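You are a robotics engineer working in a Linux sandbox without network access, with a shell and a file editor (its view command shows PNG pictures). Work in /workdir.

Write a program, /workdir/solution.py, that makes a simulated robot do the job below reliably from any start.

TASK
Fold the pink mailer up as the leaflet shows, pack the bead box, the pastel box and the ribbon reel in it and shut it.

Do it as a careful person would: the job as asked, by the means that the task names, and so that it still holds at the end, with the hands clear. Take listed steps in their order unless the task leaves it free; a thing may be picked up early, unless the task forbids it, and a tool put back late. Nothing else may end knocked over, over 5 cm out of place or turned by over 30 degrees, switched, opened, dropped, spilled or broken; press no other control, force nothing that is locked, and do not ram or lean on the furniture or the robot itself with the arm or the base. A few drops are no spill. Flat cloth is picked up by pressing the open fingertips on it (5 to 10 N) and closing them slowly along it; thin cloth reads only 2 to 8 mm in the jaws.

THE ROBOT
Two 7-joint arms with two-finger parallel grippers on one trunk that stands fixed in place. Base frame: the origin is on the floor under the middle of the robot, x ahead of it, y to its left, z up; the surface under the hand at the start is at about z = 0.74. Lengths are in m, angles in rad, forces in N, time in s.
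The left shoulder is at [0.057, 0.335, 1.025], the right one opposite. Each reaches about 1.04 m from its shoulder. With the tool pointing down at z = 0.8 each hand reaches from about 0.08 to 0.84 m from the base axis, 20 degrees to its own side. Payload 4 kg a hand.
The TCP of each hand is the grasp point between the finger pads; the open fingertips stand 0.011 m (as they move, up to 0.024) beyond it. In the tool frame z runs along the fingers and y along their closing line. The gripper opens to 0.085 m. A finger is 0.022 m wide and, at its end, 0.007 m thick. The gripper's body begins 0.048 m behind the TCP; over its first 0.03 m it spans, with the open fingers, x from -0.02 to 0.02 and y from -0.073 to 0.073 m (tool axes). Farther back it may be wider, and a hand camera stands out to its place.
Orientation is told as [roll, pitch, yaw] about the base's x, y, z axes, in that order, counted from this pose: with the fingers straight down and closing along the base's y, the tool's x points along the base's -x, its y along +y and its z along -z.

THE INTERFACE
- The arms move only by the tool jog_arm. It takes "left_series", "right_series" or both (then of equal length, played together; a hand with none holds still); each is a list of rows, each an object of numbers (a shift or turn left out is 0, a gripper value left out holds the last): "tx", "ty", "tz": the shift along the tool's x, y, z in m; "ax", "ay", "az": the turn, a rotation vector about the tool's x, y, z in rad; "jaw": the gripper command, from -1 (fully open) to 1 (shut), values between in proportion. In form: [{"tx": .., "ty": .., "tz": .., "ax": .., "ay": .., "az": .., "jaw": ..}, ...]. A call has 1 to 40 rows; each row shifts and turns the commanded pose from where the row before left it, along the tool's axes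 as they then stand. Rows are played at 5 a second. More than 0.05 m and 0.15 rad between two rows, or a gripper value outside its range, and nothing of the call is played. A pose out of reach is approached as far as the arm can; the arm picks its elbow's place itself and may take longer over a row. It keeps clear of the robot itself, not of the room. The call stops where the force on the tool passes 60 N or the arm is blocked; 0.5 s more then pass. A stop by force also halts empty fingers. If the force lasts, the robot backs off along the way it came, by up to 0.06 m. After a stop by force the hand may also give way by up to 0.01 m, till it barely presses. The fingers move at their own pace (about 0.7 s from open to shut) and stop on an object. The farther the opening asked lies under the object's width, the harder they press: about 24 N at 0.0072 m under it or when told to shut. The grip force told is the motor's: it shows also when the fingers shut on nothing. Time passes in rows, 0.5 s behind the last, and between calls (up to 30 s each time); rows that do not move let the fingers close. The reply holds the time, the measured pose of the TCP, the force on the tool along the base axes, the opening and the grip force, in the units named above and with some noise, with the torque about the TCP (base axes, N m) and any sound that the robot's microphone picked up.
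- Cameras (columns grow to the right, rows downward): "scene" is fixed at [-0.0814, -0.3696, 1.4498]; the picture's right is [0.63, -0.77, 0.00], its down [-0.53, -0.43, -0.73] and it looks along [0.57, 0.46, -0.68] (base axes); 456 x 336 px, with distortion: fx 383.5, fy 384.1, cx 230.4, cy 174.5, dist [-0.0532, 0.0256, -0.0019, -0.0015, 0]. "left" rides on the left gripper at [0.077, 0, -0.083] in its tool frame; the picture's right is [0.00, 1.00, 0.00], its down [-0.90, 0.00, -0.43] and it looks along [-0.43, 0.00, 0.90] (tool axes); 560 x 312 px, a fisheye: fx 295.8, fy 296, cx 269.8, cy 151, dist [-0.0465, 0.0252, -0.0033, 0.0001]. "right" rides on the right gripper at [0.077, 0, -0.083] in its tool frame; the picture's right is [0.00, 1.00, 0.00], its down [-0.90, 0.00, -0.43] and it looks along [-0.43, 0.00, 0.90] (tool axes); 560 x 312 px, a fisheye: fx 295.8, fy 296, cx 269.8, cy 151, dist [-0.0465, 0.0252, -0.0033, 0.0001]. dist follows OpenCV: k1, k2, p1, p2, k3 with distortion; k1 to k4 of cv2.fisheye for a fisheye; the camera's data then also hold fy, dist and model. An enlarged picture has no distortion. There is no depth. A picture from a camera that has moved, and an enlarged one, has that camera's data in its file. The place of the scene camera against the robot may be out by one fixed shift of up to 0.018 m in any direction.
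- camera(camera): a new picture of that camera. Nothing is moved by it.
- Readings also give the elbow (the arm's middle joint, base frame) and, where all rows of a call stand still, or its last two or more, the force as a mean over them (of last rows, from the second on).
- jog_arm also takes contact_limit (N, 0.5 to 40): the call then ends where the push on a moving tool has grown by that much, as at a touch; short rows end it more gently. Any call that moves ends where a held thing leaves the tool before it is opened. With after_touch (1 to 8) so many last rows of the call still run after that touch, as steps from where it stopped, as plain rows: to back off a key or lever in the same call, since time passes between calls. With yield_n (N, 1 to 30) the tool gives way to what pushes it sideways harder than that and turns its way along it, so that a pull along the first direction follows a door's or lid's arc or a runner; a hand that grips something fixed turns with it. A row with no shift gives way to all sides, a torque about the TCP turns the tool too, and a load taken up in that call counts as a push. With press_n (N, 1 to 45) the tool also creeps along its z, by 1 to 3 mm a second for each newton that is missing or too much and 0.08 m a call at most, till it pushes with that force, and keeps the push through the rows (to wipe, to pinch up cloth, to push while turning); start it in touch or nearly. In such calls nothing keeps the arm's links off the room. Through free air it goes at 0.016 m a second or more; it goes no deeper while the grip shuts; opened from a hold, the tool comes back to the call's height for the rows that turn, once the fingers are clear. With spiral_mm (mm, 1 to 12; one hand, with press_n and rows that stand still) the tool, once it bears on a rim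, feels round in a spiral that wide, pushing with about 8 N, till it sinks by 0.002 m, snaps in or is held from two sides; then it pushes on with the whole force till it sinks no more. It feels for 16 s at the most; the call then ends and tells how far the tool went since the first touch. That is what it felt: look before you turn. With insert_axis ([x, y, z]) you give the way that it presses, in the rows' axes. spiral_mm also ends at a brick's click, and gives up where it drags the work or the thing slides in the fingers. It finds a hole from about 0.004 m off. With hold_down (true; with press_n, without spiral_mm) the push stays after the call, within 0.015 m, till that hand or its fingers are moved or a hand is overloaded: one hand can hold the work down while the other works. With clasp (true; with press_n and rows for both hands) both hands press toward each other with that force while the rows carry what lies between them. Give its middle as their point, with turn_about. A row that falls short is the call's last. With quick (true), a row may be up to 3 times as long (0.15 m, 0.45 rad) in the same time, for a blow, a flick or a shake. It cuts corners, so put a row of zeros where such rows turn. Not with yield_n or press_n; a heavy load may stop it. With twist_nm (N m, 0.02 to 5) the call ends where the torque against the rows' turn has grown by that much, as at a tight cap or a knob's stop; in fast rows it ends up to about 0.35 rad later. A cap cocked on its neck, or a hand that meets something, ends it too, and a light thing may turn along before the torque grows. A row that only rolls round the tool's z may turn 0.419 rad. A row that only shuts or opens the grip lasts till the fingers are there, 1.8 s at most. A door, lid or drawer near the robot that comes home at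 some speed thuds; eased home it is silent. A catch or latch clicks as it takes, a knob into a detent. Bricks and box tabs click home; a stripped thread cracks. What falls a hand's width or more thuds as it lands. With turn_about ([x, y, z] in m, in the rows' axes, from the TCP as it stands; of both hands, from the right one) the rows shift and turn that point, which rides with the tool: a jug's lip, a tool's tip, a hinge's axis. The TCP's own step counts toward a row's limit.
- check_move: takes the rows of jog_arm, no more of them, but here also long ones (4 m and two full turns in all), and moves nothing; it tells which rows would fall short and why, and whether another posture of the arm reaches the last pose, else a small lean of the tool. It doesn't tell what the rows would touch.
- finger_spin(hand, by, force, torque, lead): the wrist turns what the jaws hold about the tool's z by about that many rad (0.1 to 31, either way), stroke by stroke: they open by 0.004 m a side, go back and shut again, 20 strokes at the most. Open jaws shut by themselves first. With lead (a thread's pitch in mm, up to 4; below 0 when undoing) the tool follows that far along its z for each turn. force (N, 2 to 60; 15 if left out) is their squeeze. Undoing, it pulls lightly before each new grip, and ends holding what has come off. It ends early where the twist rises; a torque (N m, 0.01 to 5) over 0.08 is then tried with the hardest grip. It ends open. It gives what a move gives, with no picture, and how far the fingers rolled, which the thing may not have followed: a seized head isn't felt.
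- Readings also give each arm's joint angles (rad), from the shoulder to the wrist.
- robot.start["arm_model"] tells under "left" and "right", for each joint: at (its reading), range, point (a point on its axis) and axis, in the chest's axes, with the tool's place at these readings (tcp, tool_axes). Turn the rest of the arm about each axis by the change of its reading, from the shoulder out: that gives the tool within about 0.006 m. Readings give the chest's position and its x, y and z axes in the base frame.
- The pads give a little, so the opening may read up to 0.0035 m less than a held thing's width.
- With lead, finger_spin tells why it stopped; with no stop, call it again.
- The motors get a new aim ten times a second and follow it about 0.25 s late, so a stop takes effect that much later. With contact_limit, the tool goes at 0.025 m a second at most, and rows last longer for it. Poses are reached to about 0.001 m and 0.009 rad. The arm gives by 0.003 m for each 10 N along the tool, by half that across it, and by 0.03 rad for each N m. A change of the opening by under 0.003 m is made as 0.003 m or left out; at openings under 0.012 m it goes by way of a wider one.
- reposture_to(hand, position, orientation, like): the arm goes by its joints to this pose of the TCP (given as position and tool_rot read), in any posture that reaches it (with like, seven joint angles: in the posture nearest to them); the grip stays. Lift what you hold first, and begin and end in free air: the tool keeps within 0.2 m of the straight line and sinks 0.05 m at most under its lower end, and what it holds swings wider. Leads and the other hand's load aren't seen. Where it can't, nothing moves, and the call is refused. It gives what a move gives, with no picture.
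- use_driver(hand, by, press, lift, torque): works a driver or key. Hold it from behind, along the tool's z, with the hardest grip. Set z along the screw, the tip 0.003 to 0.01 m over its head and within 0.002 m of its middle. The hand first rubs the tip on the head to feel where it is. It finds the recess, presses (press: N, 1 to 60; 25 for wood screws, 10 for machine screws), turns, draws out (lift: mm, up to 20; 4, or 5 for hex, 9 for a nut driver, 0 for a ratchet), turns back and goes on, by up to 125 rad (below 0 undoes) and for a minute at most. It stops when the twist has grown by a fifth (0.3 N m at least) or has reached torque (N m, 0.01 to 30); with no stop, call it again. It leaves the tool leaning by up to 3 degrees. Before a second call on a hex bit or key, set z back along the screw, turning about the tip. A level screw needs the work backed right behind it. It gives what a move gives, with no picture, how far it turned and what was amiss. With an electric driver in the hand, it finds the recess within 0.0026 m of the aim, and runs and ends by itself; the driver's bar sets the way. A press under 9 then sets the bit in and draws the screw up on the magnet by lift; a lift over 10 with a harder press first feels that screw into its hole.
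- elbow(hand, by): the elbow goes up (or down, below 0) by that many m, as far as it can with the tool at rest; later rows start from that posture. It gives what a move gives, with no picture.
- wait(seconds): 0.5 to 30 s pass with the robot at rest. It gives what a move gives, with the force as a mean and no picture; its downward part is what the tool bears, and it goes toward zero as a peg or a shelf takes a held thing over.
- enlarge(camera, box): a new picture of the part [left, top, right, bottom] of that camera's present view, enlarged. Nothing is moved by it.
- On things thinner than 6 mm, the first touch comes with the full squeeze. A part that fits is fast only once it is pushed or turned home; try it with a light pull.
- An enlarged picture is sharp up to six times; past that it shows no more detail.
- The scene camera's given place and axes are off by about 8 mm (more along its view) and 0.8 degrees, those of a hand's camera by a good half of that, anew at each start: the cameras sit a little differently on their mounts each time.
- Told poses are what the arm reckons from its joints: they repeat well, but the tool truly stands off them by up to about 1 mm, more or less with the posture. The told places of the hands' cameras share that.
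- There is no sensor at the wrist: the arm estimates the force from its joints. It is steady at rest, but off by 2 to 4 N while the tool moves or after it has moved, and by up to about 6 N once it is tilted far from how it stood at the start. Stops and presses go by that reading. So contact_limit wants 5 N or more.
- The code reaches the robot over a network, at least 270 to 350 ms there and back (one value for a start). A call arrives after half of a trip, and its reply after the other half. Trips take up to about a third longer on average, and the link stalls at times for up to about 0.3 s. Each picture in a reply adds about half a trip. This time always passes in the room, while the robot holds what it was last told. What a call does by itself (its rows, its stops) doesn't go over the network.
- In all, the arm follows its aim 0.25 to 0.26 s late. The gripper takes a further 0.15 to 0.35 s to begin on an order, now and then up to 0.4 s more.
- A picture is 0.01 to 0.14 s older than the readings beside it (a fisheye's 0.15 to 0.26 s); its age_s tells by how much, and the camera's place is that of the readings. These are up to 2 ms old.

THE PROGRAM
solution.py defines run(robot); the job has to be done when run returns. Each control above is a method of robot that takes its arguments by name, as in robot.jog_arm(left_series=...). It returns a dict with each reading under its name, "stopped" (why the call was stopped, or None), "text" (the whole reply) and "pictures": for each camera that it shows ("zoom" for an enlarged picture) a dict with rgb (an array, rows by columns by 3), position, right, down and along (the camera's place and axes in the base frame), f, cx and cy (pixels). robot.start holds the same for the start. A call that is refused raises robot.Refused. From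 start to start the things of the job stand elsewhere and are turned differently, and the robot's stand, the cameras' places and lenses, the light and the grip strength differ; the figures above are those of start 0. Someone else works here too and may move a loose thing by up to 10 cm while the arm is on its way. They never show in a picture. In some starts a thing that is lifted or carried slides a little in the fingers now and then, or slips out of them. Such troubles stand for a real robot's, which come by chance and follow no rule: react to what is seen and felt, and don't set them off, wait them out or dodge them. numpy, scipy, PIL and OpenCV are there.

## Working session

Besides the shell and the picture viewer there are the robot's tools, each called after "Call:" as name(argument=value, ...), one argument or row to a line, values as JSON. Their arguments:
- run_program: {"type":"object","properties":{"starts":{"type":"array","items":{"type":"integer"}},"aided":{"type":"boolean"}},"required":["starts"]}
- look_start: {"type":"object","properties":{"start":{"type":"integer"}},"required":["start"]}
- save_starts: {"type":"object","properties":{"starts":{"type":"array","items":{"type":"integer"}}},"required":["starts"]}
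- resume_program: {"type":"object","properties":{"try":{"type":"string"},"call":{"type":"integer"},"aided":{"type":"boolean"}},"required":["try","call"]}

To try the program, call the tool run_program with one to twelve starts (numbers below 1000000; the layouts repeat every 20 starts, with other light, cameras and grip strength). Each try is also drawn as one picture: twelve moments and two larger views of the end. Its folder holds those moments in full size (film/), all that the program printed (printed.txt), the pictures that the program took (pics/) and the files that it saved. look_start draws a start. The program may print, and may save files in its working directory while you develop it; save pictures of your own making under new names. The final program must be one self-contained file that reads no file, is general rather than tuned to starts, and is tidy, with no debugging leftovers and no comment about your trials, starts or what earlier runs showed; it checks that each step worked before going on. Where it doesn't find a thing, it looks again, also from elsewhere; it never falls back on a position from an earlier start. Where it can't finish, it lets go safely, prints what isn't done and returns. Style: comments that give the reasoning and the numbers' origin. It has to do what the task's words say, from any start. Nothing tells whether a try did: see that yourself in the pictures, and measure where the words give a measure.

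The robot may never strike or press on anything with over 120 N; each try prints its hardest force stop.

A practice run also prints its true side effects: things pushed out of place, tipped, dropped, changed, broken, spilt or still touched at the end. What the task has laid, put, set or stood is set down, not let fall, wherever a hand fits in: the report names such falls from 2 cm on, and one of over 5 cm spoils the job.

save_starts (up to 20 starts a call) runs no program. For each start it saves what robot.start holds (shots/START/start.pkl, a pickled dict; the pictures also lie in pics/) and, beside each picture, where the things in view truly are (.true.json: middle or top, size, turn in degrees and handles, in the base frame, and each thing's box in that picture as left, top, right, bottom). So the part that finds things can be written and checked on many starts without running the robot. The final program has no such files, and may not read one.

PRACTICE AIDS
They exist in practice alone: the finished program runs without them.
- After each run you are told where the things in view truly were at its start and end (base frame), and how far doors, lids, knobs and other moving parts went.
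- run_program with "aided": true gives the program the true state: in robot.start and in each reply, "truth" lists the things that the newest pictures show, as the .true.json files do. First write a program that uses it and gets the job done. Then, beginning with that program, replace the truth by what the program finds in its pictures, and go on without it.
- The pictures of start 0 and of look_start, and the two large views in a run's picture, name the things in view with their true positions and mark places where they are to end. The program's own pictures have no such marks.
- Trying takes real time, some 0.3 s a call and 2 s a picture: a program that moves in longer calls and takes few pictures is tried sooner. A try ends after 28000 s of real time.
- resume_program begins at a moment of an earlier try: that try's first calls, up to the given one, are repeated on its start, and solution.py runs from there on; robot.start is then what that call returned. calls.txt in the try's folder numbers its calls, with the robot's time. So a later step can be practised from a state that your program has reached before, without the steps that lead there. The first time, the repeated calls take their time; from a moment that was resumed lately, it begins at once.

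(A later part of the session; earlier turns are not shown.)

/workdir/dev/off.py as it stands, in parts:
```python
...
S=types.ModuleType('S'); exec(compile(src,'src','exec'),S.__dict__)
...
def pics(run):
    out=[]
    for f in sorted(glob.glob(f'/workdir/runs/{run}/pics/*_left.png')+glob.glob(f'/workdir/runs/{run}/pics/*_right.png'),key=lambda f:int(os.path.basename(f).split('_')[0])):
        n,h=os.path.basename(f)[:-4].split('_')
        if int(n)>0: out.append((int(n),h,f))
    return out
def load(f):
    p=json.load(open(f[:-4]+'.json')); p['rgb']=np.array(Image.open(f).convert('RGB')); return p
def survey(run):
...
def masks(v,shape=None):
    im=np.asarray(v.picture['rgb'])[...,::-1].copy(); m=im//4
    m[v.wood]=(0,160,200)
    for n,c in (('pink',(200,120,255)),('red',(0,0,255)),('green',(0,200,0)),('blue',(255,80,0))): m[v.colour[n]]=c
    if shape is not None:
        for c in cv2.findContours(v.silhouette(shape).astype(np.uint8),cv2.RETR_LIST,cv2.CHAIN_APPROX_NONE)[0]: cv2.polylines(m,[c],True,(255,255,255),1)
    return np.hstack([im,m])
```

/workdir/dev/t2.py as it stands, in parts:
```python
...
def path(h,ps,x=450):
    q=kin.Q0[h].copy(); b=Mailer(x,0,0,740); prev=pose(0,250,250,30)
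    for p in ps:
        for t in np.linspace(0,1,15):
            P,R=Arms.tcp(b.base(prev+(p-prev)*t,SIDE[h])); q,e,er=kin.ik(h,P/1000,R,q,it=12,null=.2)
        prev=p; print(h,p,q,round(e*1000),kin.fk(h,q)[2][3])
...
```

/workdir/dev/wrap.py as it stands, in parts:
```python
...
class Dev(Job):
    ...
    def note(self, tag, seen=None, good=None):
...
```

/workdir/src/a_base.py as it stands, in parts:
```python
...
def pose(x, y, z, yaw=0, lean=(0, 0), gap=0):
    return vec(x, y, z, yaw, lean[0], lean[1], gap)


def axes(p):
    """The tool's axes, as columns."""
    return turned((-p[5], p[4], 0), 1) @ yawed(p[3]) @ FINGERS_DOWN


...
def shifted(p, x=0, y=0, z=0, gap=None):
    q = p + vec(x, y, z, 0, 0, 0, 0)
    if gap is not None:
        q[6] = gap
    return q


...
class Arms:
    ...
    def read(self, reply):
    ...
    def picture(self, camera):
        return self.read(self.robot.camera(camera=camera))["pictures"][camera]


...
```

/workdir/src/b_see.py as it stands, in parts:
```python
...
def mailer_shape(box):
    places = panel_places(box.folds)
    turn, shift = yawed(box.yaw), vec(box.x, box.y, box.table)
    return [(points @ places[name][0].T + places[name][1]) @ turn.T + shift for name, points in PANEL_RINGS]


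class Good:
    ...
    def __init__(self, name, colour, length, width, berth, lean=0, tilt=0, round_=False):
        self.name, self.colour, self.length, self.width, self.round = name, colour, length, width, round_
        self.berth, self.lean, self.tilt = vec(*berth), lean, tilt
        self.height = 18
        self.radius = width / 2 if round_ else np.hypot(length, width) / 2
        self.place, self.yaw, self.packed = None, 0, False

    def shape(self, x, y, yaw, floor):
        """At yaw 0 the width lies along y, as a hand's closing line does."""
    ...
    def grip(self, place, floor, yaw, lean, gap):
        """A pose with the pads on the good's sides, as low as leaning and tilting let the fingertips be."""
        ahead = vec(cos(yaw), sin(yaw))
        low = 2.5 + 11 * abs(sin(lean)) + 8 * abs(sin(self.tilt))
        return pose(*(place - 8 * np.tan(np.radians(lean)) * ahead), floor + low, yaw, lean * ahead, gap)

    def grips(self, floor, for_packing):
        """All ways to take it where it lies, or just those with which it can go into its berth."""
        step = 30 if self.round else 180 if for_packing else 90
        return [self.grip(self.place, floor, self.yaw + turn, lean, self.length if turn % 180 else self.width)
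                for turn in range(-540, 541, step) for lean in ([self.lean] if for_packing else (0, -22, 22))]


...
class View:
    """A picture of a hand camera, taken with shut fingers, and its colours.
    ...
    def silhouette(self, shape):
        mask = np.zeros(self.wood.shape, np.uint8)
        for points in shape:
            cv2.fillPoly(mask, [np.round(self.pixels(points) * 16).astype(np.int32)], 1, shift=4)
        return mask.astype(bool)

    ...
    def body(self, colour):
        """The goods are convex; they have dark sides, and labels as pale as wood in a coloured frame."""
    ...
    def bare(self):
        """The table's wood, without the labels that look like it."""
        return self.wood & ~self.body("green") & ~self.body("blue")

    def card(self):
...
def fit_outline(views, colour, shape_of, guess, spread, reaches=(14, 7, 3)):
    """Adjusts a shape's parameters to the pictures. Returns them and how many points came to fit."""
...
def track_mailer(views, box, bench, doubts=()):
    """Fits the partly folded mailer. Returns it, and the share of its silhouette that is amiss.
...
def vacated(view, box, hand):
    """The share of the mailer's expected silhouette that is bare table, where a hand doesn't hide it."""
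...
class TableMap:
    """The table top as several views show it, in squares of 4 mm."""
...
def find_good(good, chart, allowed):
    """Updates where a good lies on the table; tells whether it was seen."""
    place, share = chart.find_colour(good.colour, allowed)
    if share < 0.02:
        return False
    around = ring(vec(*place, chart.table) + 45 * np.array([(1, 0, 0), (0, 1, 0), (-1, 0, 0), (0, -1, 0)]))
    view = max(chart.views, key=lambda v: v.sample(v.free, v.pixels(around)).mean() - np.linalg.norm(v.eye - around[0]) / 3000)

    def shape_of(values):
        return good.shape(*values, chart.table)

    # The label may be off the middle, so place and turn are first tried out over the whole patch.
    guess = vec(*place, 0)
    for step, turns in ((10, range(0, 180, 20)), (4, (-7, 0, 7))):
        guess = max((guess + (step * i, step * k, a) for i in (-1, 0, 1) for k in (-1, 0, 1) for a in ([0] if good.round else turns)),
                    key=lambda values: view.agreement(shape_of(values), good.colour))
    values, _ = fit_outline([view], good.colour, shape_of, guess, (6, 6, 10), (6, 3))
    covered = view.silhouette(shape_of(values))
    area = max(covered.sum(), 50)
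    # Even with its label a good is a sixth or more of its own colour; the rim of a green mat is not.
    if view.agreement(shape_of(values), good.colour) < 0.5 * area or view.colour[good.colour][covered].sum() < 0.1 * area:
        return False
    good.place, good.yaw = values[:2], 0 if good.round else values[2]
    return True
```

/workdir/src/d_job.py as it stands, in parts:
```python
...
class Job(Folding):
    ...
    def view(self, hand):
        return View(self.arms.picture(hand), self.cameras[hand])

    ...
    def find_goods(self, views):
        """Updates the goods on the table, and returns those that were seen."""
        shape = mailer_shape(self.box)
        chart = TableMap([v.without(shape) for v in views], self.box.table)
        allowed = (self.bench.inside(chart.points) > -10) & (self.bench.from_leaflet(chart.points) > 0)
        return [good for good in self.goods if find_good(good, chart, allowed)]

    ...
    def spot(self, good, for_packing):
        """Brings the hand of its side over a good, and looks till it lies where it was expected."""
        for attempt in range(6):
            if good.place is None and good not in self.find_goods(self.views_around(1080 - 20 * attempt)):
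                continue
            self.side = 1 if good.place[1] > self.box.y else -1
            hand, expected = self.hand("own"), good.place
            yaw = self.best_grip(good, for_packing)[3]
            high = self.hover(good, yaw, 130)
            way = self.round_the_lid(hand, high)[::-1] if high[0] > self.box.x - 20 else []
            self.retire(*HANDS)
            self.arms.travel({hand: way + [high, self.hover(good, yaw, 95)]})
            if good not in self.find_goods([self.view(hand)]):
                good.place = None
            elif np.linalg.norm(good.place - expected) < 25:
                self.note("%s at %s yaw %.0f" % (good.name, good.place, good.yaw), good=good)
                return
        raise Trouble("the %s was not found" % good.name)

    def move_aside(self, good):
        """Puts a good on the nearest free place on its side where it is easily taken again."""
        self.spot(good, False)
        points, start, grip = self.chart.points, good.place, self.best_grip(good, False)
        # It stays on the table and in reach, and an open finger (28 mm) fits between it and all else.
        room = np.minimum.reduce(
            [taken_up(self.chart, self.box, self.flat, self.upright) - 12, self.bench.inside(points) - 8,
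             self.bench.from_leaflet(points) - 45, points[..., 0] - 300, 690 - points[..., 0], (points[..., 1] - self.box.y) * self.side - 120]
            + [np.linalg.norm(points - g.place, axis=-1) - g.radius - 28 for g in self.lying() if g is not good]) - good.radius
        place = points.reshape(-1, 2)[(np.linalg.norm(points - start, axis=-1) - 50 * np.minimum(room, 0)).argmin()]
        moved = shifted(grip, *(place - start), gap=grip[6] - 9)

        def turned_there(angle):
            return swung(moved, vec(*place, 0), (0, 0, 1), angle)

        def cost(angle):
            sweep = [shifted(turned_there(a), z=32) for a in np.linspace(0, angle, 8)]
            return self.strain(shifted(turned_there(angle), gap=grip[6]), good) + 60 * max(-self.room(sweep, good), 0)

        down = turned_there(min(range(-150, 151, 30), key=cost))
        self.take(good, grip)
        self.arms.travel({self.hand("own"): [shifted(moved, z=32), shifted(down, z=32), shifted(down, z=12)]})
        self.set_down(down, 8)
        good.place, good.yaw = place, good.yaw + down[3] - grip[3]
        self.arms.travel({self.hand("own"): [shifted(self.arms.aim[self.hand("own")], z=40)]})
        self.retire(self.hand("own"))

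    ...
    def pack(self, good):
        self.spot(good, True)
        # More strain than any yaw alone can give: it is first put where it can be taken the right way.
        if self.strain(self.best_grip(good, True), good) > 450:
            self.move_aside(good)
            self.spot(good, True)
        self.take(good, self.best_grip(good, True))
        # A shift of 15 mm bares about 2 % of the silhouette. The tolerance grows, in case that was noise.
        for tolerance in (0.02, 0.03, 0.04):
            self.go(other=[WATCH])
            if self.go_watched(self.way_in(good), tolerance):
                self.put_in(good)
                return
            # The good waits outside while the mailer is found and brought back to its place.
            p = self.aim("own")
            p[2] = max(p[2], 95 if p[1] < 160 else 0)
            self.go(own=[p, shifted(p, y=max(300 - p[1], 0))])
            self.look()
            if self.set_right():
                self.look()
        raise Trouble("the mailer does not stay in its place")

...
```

```bash
cd /workdir && sed -n 370,400p src/c_fold.py; cat dev/mk.sh; cat dev/m1.py; cat dev/m5.py; cat dev/m6.py; cat dev/off.py
```

```text
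        over_inner = pose(x, OUTER_Y - (INNER_Y - TOP_Y), RIM + 11)
        self.go(own=[astride_shut(12, 30)] * 3 + [astride_shut(80, 30)] + [over_inner] * 3)
        self.note("eased")
        self.arms.feel(own, self.box.base(shifted(over_inner, z=-22), self.side), 15)
        self.note("pressed")
        self.let_go("own", 60)
        # Each tab clicks as it locks.
        self.clicks[own] += self.arms.heard.count("click")
        self.box.folds.update({own + " " + part: 90 for part in ("outer", "top", "inner")})
        if self.clicks[own] >= 2:
            self.box.folds.update({"front": 90, "back": 90, own + " front ear": 90, own + " back ear": 90})
        self.unpinch()

    def take(self, good, grip):
        """Grips a good and lifts it just over the others. The pose is in the base frame."""
        hand, width = self.hand("own"), grip[6]
        wide = min(width + 24, 85)
        opened = withdrawn(grip, tip_length(width) - tip_length(wide), wide)
        self.arms.travel({hand: [shifted(opened, z=45)] * 2 + [shifted(opened, z=22)]})
        if self.arms.feel(hand, opened, 8):
            raise Trouble("a finger came down on something")
        # The grip is at its hardest from 7.2 mm under the width; the pads give by up to 3.5 mm.
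        self.arms.play({hand: [shifted(grip, gap=width - 9)] * 3})
        self.note("gripped %.1f" % self.arms.at[hand][6])
        if abs(self.arms.at[hand][6] - width) > 4.5:
            raise Trouble("the %s is not square between the fingers" % good.name)
        self.arms.holding[hand] = width - 6
        good.place = None
        self.arms.travel({hand: [shifted(grip, z=32, gap=width - 9)]})

    def set_down(self, down, play):
#!/bin/bash
# mk.sh main.py : builds solution.py for a dev run
cd /workdir; cat src/[a-y]_*.py dev/wrap.py dev/$1 > solution.py; python3 -m py_compile solution.py
def run(robot): Dev(robot).do()
def restore(j, path):
    S = pickle.load(open(path, 'rb'))
    j.box = Mailer(0, 0, 0, 0); f = j.box.folds; vars(j.box).update(S['box']); j.box.folds = {**f, **j.box.folds}; j.clicks = S['clicks']; j.bench = Bench(**S['bench'])
    for h in HANDS:
        vars(j.cameras[h]).update(S['cams'][h]); j.arms.aim[h] = S['aim'][h].copy()
    j.arms.read(j.arms.robot.wait(seconds=0.5))
    for g, (p, y, k) in zip(j.goods, S['goods']): g.place, g.yaw, g.packed = p, y, k
    j.flat, j.upright, j.side = S['flat'], S['upright'], S['side']
    j.chart = TableMap([], j.box.table)
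def body(j):
    restore(j, '/workdir/runs/045_start229/state359.pkl')
    j.slack = []
    j.stage(*list(j.steps())[-1])
    j.retire(*HANDS)
    print(open('notes.txt').read())
def run(robot): guarded(robot, body)
def restore(j, path):
    S = pickle.load(open(path, 'rb'))
    j.box = Mailer(0, 0, 0, 0); f = j.box.folds; vars(j.box).update(S['box']); j.box.folds = {**f, **j.box.folds}; j.clicks = S['clicks']; j.bench = Bench(**S['bench'])
    for h in HANDS:
        vars(j.cameras[h]).update(S['cams'][h]); j.arms.aim[h] = S['aim'][h].copy()
    j.arms.read(j.arms.robot.wait(seconds=0.5))
    for g, (p, y, k) in zip(j.goods, S['goods']): g.place, g.yaw, g.packed = p, y, k
    j.flat, j.upright, j.side = S['flat'], S['upright'], S['side']
    j.chart = TableMap([], j.box.table)
def body(j):
    restore(j, '/workdir/runs/047_start315/state285.pkl')
    for g in j.goods: g.packed = True
    for st in list(j.steps())[-3:]: j.stage(*st)
    j.retire(*HANDS)
    print(open('notes.txt').read())
def run(robot): guarded(robot, body)
# offline access to the pictures of a run
import sys,glob,json,os,types,numpy as np,cv2
from PIL import Image
src=''.join(open(f).read() for f in sorted(glob.glob('/workdir/src/[a-y]_*.py')))
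S=types.ModuleType('S'); exec(compile(src,'src','exec'),S.__dict__)
np.set_printoptions(precision=2,suppress=True,linewidth=170)
def pics(run):
    out=[]
    for f in sorted(glob.glob(f'/workdir/runs/{run}/pics/*_left.png')+glob.glob(f'/workdir/runs/{run}/pics/*_right.png'),key=lambda f:int(os.path.basename(f).split('_')[0])):
        n,h=os.path.basename(f)[:-4].split('_')
        if int(n)>0: out.append((int(n),h,f))
    return out
def load(f):
    p=json.load(open(f[:-4]+'.json')); p['rgb']=np.array(Image.open(f).convert('RGB')); return p
def survey(run):
    P=[(h,load(f)) for n,h,f in pics(run)[:6]]
    j=S.Job.__new__(S.Job); R=types.SimpleNamespace(Refused=KeyError,start={})
    S.Arms.read0=S.Arms.read
    class A:
        robot=R; holding={}
        def __init__(s,r): pass
        def straighten(s,*a): pass
    A0=S.Arms; S.Arms=A; j.__init__(R); S.Arms=A0
    j.notes=[]; j.note=lambda t,**k:j.notes.append(t); j.overview=lambda h:P
    j.survey(); return j
def masks(v,shape=None):
    im=np.asarray(v.picture['rgb'])[...,::-1].copy(); m=im//4
    m[v.wood]=(0,160,200)
    for n,c in (('pink',(200,120,255)),('red',(0,0,255)),('green',(0,200,0)),('blue',(255,80,0))): m[v.colour[n]]=c
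    if shape is not None:
        for c in cv2.findContours(v.silhouette(shape).astype(np.uint8),cv2.RETR_LIST,cv2.CHAIN_APPROX_NONE)[0]: cv2.polylines(m,[c],True,(255,255,255),1)
    return np.hstack([im,m])
```

```bash
cd /workdir && python3 - <<'E'
from PIL import Image
import glob
fs=sorted(glob.glob('runs/051_start406/pics/*.png'))
print([f.split('/')[-1] for f in fs[-24:]])
sel=[f for f in fs if int(f.split('/')[-1][:3])>=236][:20]
W,H=420,234
im=Image.new('RGB',(W*4,H*5))
from PIL import ImageDraw
for i,f in enumerate(sel):
    t=Image.open(f).convert('RGB').resize((W,H)); ImageDraw.Draw(t).text((4,4),f.split('/')[-1],fill='yellow')
    im.paste(t,((i%4)*W,(i//4)*H))
im.save('/tmp/m406.png')
E
```

```text
['236_right.png', '240_right.png', '247_left.png', '250_left.png', '253_left.png', '256_left.png', '260_left.png', '262_left.png', '264_left.png', '266_left.png', '269_left.png', '274_right.png', '277_right.png', '281_right.png', '289_right.png', '293_right.png', '296_right.png', '304_right.png', '307_right.png', '316_right.png', '319_right.png', '328_right.png', '331_right.png', '339_right.png']
```

View /tmp/m406.png

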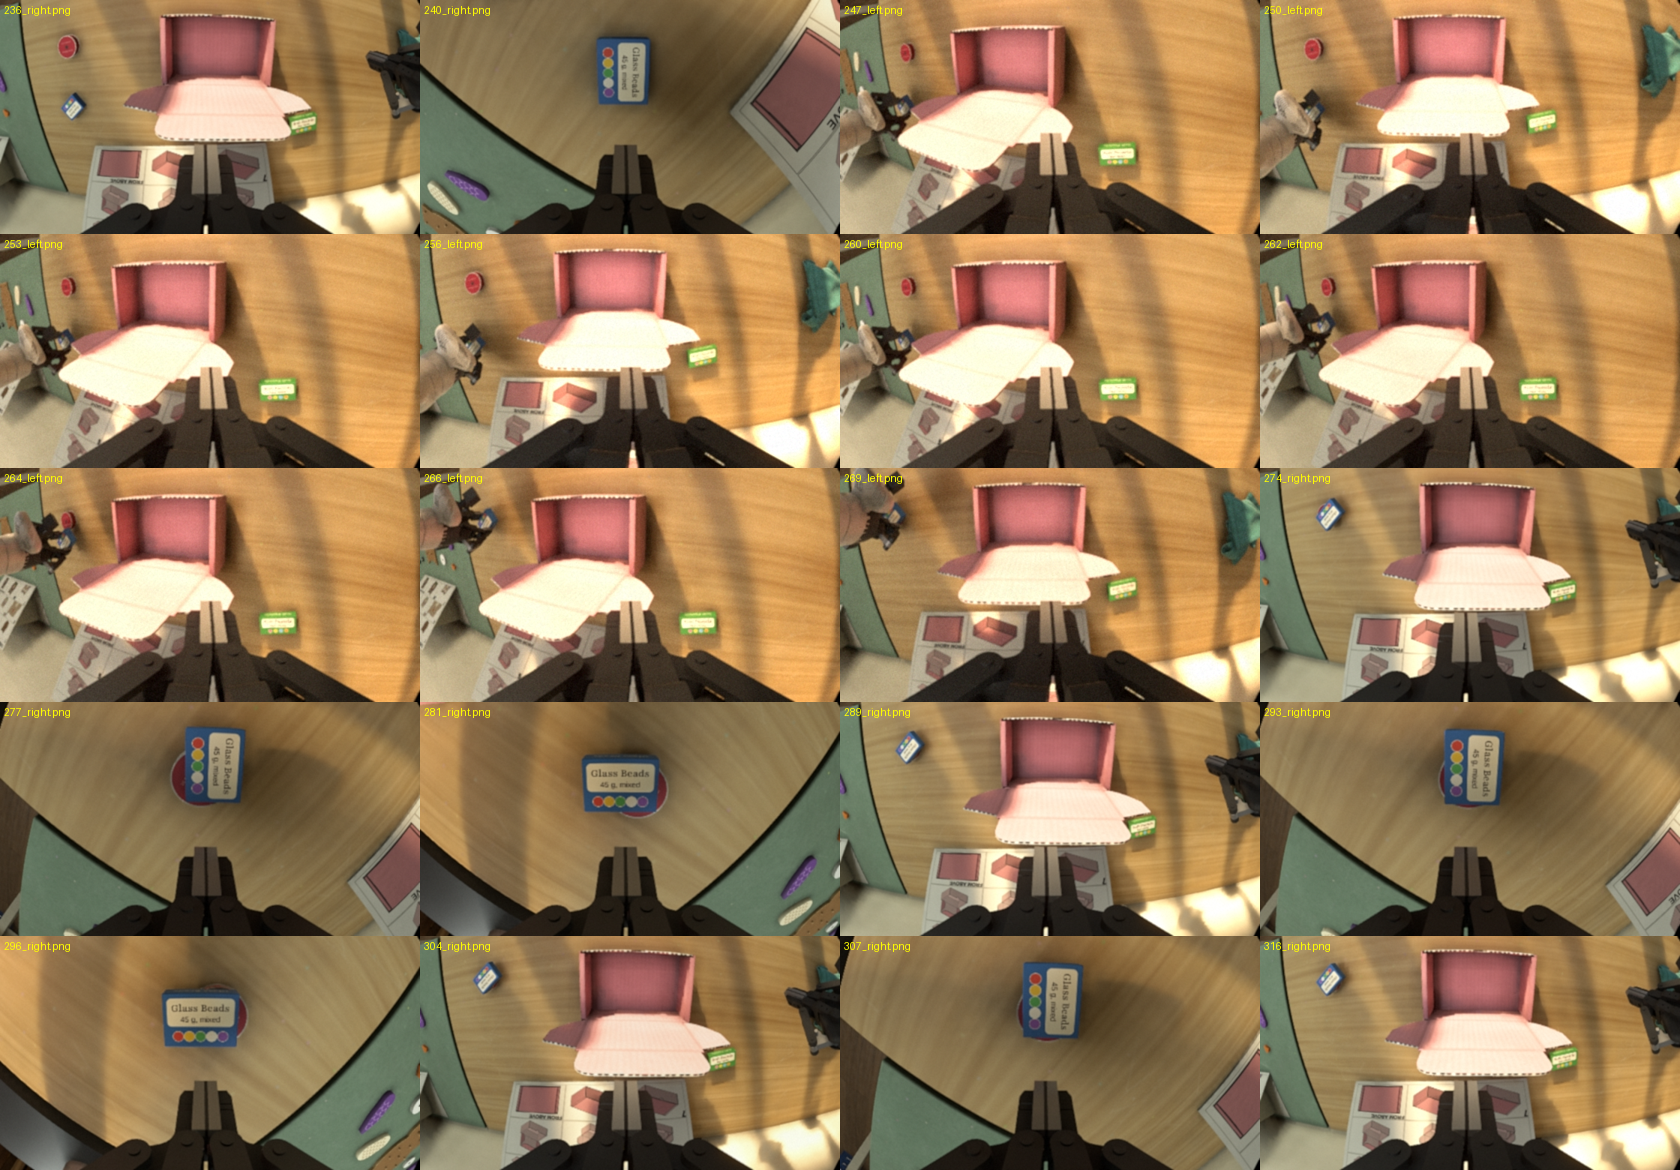

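```bash
cd /workdir && cp -r src dev/bak051 && cat > dev/t24.py <<'E'
import sys; sys.path.insert(0,'/workdir/dev')
from off import *
run='051_start406'
j=survey(run); print(j.notes,[c.cast for c in j.cameras.values()])
b=j.box; b.x,b.y,b.yaw=457,-11,-1
for n in b.folds:
    if n not in('floor','lid','tuck') and 'wing' not in n: b.folds[n]=90
P={n:(h,f) for n,h,f in pics(run)}
v=S.View(load(P[250][1]),j.cameras['left']); seen,m=S.track_mailer([v],b,j.bench); print(seen.x,seen.y,seen.yaw,m)
out=[]
for n in (247,253,260,262,264,266):
    h,f=P[n]; v=S.View(load(f),j.cameras[h])
    print(n,S.vacated(v,seen,S.pose(577,-339,780)))
    if n in(247,262): out.append(masks(v,S.mailer_shape(seen)))
cv2.imwrite('/tmp/w.png',cv2.resize(np.vstack(out),None,fx=1.5,fy=1.5,interpolation=cv2.INTER_NEAREST))
v=S.View(load(P[262][1]),j.cameras['left'])
cov=S.ndimage.binary_erosion(v.silhouette(S.mailer_shape(seen)),iterations=4)&v.free&v.bare()
rgb=v.picture['rgb'][cov]; print(len(rgb),np.percentile(rgb,[5,50,95],axis=0),np.percentile(v.bright[cov],[5,50,95]),np.percentile(v.hue[cov],[5,50,95]))
w=v.wood&~v.silhouette(S.mailer_shape(seen)); print(np.percentile(v.bright[w],[5,50,95,99]))
E
python3 dev/t24.py
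```

```text
['survey share 0.98 fitting 1759 table 740.3'] [-0.1373956936597824, -0.09547024846076965]
455.7645055408832 -10.249303482258009 -0.8478494524457904 0.0047706986765158515
247 0.023116077921083854
253 0.0380183008537846
260 0.008635247159963156
262 0.008974801518812565
264 0.021312480834099968
266 0.06654138221983585
234 [[254. 254. 217.]
 [255. 255. 220.]
 [255. 255. 223.]] [247.63 249.01 249.95] [-96.6  -94.86 -93.86]
[ 70.83 145.79 171.23 182.65]
```

View /tmp/w.png

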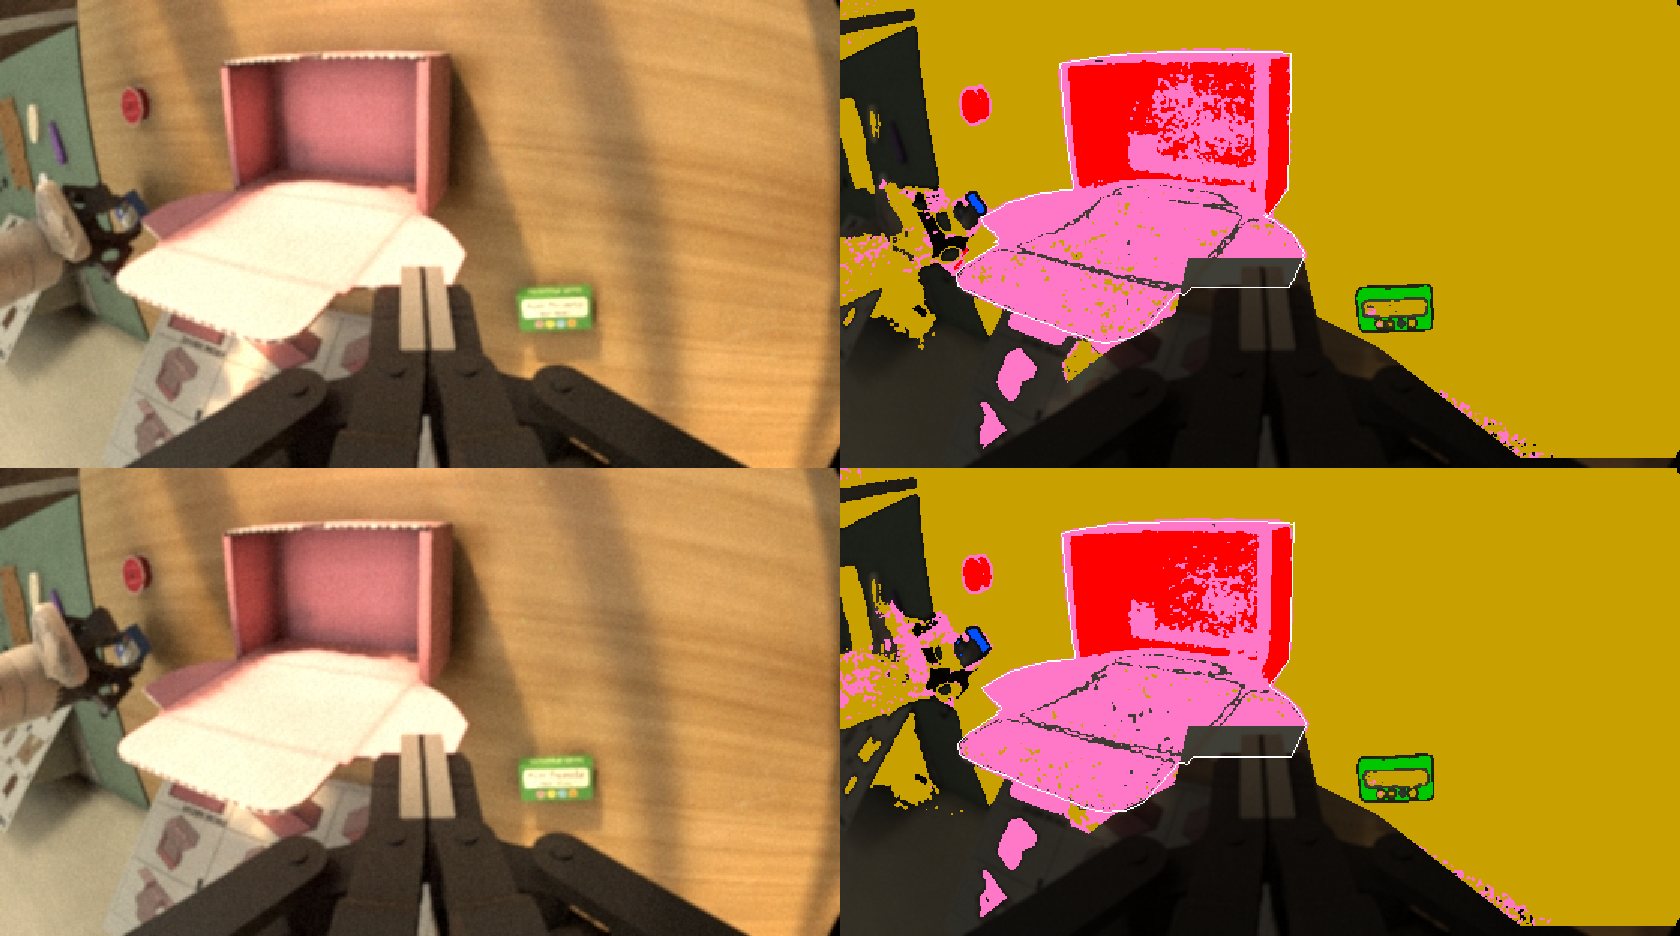

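```bash
cd /workdir && nproc && cat > dev/t25.py <<'E'
import sys; sys.path.insert(0,'/workdir/dev')
from off import *
from multiprocessing import Pool
def one(run):
    try: j=survey(run)
    except Exception as e: return [(run,'survey failed')]
    out=[]
    for n,h,f in pics(run)[6:]:
        p=load(f)
        if p['position'][2]>0.97: continue
        v=S.View(p,j.cameras[h]); chart=S.TableMap([v],j.box.table)
        eye=v.eye; mid=eye+v.axes[2]*(j.box.table-eye[2])/v.axes[2][2]
        allowed=np.linalg.norm(chart.points-mid[:2],axis=-1)<70
        for g in j.goods:
            if not S.find_good(g,chart,allowed): continue
            res=[]
            for fl in (0,18):
                e=np.array([*g.place,j.box.table+18]); sh=(eye[:2]-e[:2])*fl/(eye[2]-e[2])
                val,k=S.fit_outline([v],g.colour,lambda w:g.shape(*w,j.box.table+fl),np.r_[g.place+sh,g.yaw],(6,6,10),(6,3))
                res.append(k)
            e=np.array([*g.place,j.box.table+18]); d=(eye[:2]-e[:2])/(eye[2]-e[2])
            val,k=S.fit_outline([v],g.colour,lambda w:g.shape(*(w[:2]+d*w[3]),w[2],j.box.table+w[3]),np.r_[g.place,g.yaw,6],(6,6,10,12),(9,5,3))
            out.append((run,n,g.name,int(eye[2]),res,round(val[3],1),k))
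    return out
runs=sorted(os.path.basename(r) for a in sys.argv[1:] for r in glob.glob('/workdir/runs/%s*'%a))
with Pool(8) as P: R=sum(P.map(one,runs),[])
import pickle; pickle.dump(R,open('/tmp/t25.pkl','wb'))
R=[r for r in R if len(r)>2]
for name in('bead box','pastel box','ribbon reel'):
    a=np.array([r[5] for r in R if r[2]==name and not('406' in r[0] and r[1]>270)]); print(name,len(a),np.percentile(a,[0,5,50,95,100]))
for r in R:
    if r[5]>5 or r[4][1]>r[4][0]: print(r)
E
time python3 dev/t25.py 045 047 049 050 051
```

```text
2
bead box 82 [-5.6  -5.   -2.55  0.59  1.6 ]
pastel box 85 [-7.7  -6.78 -3.9  -1.72  2.5 ]
ribbon reel 85 [-10.9  -9.1  -7.   -5.1  -3.5]
('051_start406', 277, 'bead box', 942, [52, 59], np.float64(15.7), 63)
('051_start406', 281, 'bead box', 941, [29, 34], np.float64(13.5), 42)
('051_start406', 293, 'bead box', 941, [47, 64], np.float64(16.5), 70)
('051_start406', 296, 'bead box', 941, [20, 35], np.float64(14.1), 45)
('051_start406', 307, 'bead box', 942, [24, 67], np.float64(16.3), 72)
('051_start406', 319, 'bead box', 941, [47, 65], np.float64(15.9), 66)
('051_start406', 331, 'bead box', 941, [45, 61], np.float64(16.2), 71)
real	2m59.557s
user	5m41.877s
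sys	0m6.451s
```

```bash
cd /workdir && python3 - <<'E'
import re
def sub(f,a,b):
    s=open(f).read(); assert s.count(a)==1,(f,a,s.count(a)); open(f,'w').write(s.replace(a,b))
B,C,D='src/b_see.py','src/c_fold.py','src/d_job.py'
sub(B,'''        self.place, self.yaw, self.packed = None, 0, False
''','''        # Where it lies, and how high over the table its underside is.
        self.place, self.yaw, self.raised, self.packed = None, 0, 0, False
''')
sub(B,'''    def grips(self, floor, for_packing):
        """All ways to take it where it lies, or just those with which it can go into its berth."""
        step = 30 if self.round else 180 if for_packing else 90
        return [self.grip(self.place, floor, self.yaw''','''    def grips(self, table, for_packing):
        """All ways to take it where it lies, or just those with which it can go into its berth."""
        step = 30 if self.round else 180 if for_packing else 90
        return [self.grip(self.place, table + self.raised, self.yaw''')
sub(B,'''        """The table's wood, without the labels that look like it."""
        return self.wood & ~self.body("green") & ~self.body("blue")
''','''        """What is surely the table's wood: not the labels that look like it, nor what is burnt out."""
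        return self.wood & (self.bright < 240) & ~self.body("green") & ~self.body("blue")
''')
sub(B,'''    good.place, good.yaw = values[:2], 0 if good.round else values[2]
    return True
''','''    good.place, good.yaw, good.raised = values[:2], 0 if good.round else values[2], 0
    return True


def find_height(good, view, table):
    """From close by, a good's size in the picture tells whether it has come to lie on another.

    As the outline seen is a little small, the fit comes out 4 mm too low, give or take 7.
    """
    sight = (view.eye[:2] - good.place) / (view.eye[2] - table - good.height)

    def shape_of(values):
        return good.shape(*(values[:2] + sight * values[3]), values[2], table + values[3])

    values, _ = fit_outline([view], good.colour, shape_of, np.r_[good.place, good.yaw, 4], (6, 6, 10, 12), (9, 5, 3))
    if values[3] > 5:
        good.raised = min(values[3] + 4, good.height)
        good.place, good.yaw = values[:2] + sight * good.raised, 0 if good.round else values[2]
''')
sub(C,'''[shifted(grip, z=32, gap=width - 9)]''','''[shifted(grip, z=32 - good.raised, gap=width - 9)]''')
sub(D,'''            if good not in self.find_goods([self.view(hand)]):
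                good.place = None
            elif np.linalg.norm(good.place - expected) < 25:
                self.note("%s at %s yaw %.0f" % (good.name, good.place, good.yaw), good=good)
''','''            view = self.view(hand)
            if good not in self.find_goods([view]):
                good.place = None
            elif np.linalg.norm(good.place - expected) < 25:
                find_height(good, view, self.box.table)
                self.note("%s at %s yaw %.0f raised %.0f" % (good.name, good.place, good.yaw, good.raised), good=good)
''')
sub(D,'''moved = shifted(grip, *(place - start), gap=grip[6] - 9)''','''moved = shifted(grip, *(place - start), -good.raised, gap=grip[6] - 9)''')
sub(D,'''for tolerance in (0.02, 0.03, 0.04):''','''for tolerance in (0.02, 0.04, 0.08, 0.16):''')
E
python3 dev/t24.py; cat dev/wrap.py; grep -n "^23[0-9]" runs/051_start406/calls.txt
```

```text
['survey share 0.98 fitting 1759 table 740.3'] [-0.1373956936597824, -0.09547024846076965]
455.7645055408832 -10.249303482258009 -0.8478494524457904 0.00042320714065866423
247 0.0
253 0.0
260 0.0
262 0.0
264 0.0
266 0.0


import os, pickle
np.set_printoptions(precision=1, suppress=True, linewidth=170)
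START = int(os.getcwd().split('start')[-1].split('_')[0]) if 'start' in os.getcwd() else 0
VAR = START // 20
def ab(n): return ''.join(w[0] for w in n.split()).upper() if n != 'lid' else 'LID'


class Dev(Job):
    def __init__(self, robot):
        super().__init__(robot)
        self.truth = {}; self.n = -1; self.shown = {}; self.rec = []
        a = self.arms
        read = a.read
        def reading(reply):
            for t in reply.get('truth') or []:
                self.truth[t['name']] = t
            if False and reply.get('stopped') and 'as was asked' not in reply['stopped'] and 'left the tool' not in reply['stopped']: print('   STOP', self.n + 1, reply['stopped'][:110])
            r = read(reply); self.n += 1; a.reply = reply
            with open('log.txt', 'a') as f:
                f.write(f"{self.n} t={reply.get('clock')} " + ' | '.join(f"{h[0].upper()} aim {a.aim[h]} off {a.at[h]-a.aim[h]} f {a.force[h]} q {np.round(reply.get(h+'_joint angles', 0), 1)}" for h in HANDS) + ' | ' + self.state() + '\n      ' + ' / '.join(l for l in reply.get('text', '').split('\n') if not any(l.startswith(k) for k in ('left_', 'right_', 'left joints', 'right joints', 'chest', 'clock', 'truth')))[:400] + '\n')
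            for h, p in (reply.get('pictures') or {}).items():
                if self.n > 0 and p and self.box: pickle.dump((h, p, self.cameras[h].mount, self.cameras[h].cast, vars(self.box), self.truth), open(f'view{self.n:03d}.pkl', 'wb'))
            return r
        a.read = reading
        reading(robot.start)

    def state(self):
        m = self.truth.get('pink mailer')
        if not m: return ''
        return (f"M {m['centre'][0]*1000:.0f},{m['centre'][1]*1000:.0f},{m['centre'][2]*1000-741:.0f} y{wrap(m['yaw']+90):.0f} t{m['tilt']} | "
              + ' '.join(f"{ab(n[12:])}{t['now']:.0f}" for n, t in sorted(self.truth.items()) if 'now' in t and 'mailer' in n and abs(t['now']) > 2.5 and (abs(t['now'] - 90) > 4.6 or n.endswith(('lid', 'flap', 'back wall')))))

    def note(self, tag, seen=None, good=None):
        a = self.arms; f = lambda h: ','.join(f'{v:.0f}' for v in a.force[h])
        extra = ''
        if seen: extra = ' || ' + ' '.join(f'{ab(n)}{v:.0f}' for n, v in seen.folds.items() if v not in (0, 90))
        if good and good.name in self.truth: t = self.truth[good.name]; extra = f" || true {np.array(t['centre'])*1e3} {t['yaw']}"
        with open('notes.txt', 'a') as o:
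            o.write(f"#{self.n} {tag} t={a.reply.get('clock')} fL {f('left')} fR {f('right')} | {self.state()}{extra}\n")
        with open(f'state{self.n:03d}.pkl', 'wb') as o:
            if seen: pickle.dump(dict(box=vars(seen), clicks=self.clicks, aim=a.aim, side=self.side, bench=vars(self.bench), cams={h: vars(c) for h, c in self.cameras.items()},
                                 goods=[(g.place, g.yaw, g.packed) for g in self.goods], flat=getattr(self, 'flat', None), upright=getattr(self, 'upright', None)), o)
        if not seen: os.remove(f'state{self.n:03d}.pkl')


def guarded(robot, body):
    j = Dev(robot)
    try:
        body(j)
    except Trouble as e:
        import traceback
        print('TROUBLE', e, [f'{t.name}:{t.lineno}' for t in traceback.extract_tb(e.__traceback__)][2:]); j.note('at trouble')
230:230 520.4 s jog_arm
231:231 523.5 s jog_arm
232:232 526.0 s jog_arm
233:233 528.2 s jog_arm
234:234 528.5 s camera
235:235 531.5 s jog_arm
236:236 533.5 s jog_arm
237:237 533.9 s camera
238:238 535.9 s jog_arm
239:239 539.8 s jog_armTraceback (most recent call last):
  File "/workdir/dev/t24.py", line 18, in <module>
    rgb=v.picture['rgb'][cov]; print(len(rgb),np.percentile(rgb,[5,50,95],axis=0),np.percentile(v.bright[cov],[5,50,95]),np.percentile(v.hue[cov],[5,50,95]))
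                                              ~~~~~~~~~~~~~^^^^^^^^^^^^^^^^^^^^^^
    return _quantile_unchecked(
        a, q, axis, out, overwrite_input, method, keepdims, weights)
    return _ureduce(a,
                    func=_quantile_ureduce_func,
    ...<5 lines>...
                    overwrite_input=overwrite_input,
                    method=method)
    r = func(a, **kwargs)
    result = _quantile(arr,
                       quantiles=q,
    ...<2 lines>...
                       out=out,
                       weights=wgt)
    previous = arr[previous_indexes]
               ~~~^^^^^^^^^^^^^^^^^^
IndexError: index 0 is out of bounds for axis 0 with size 0
```

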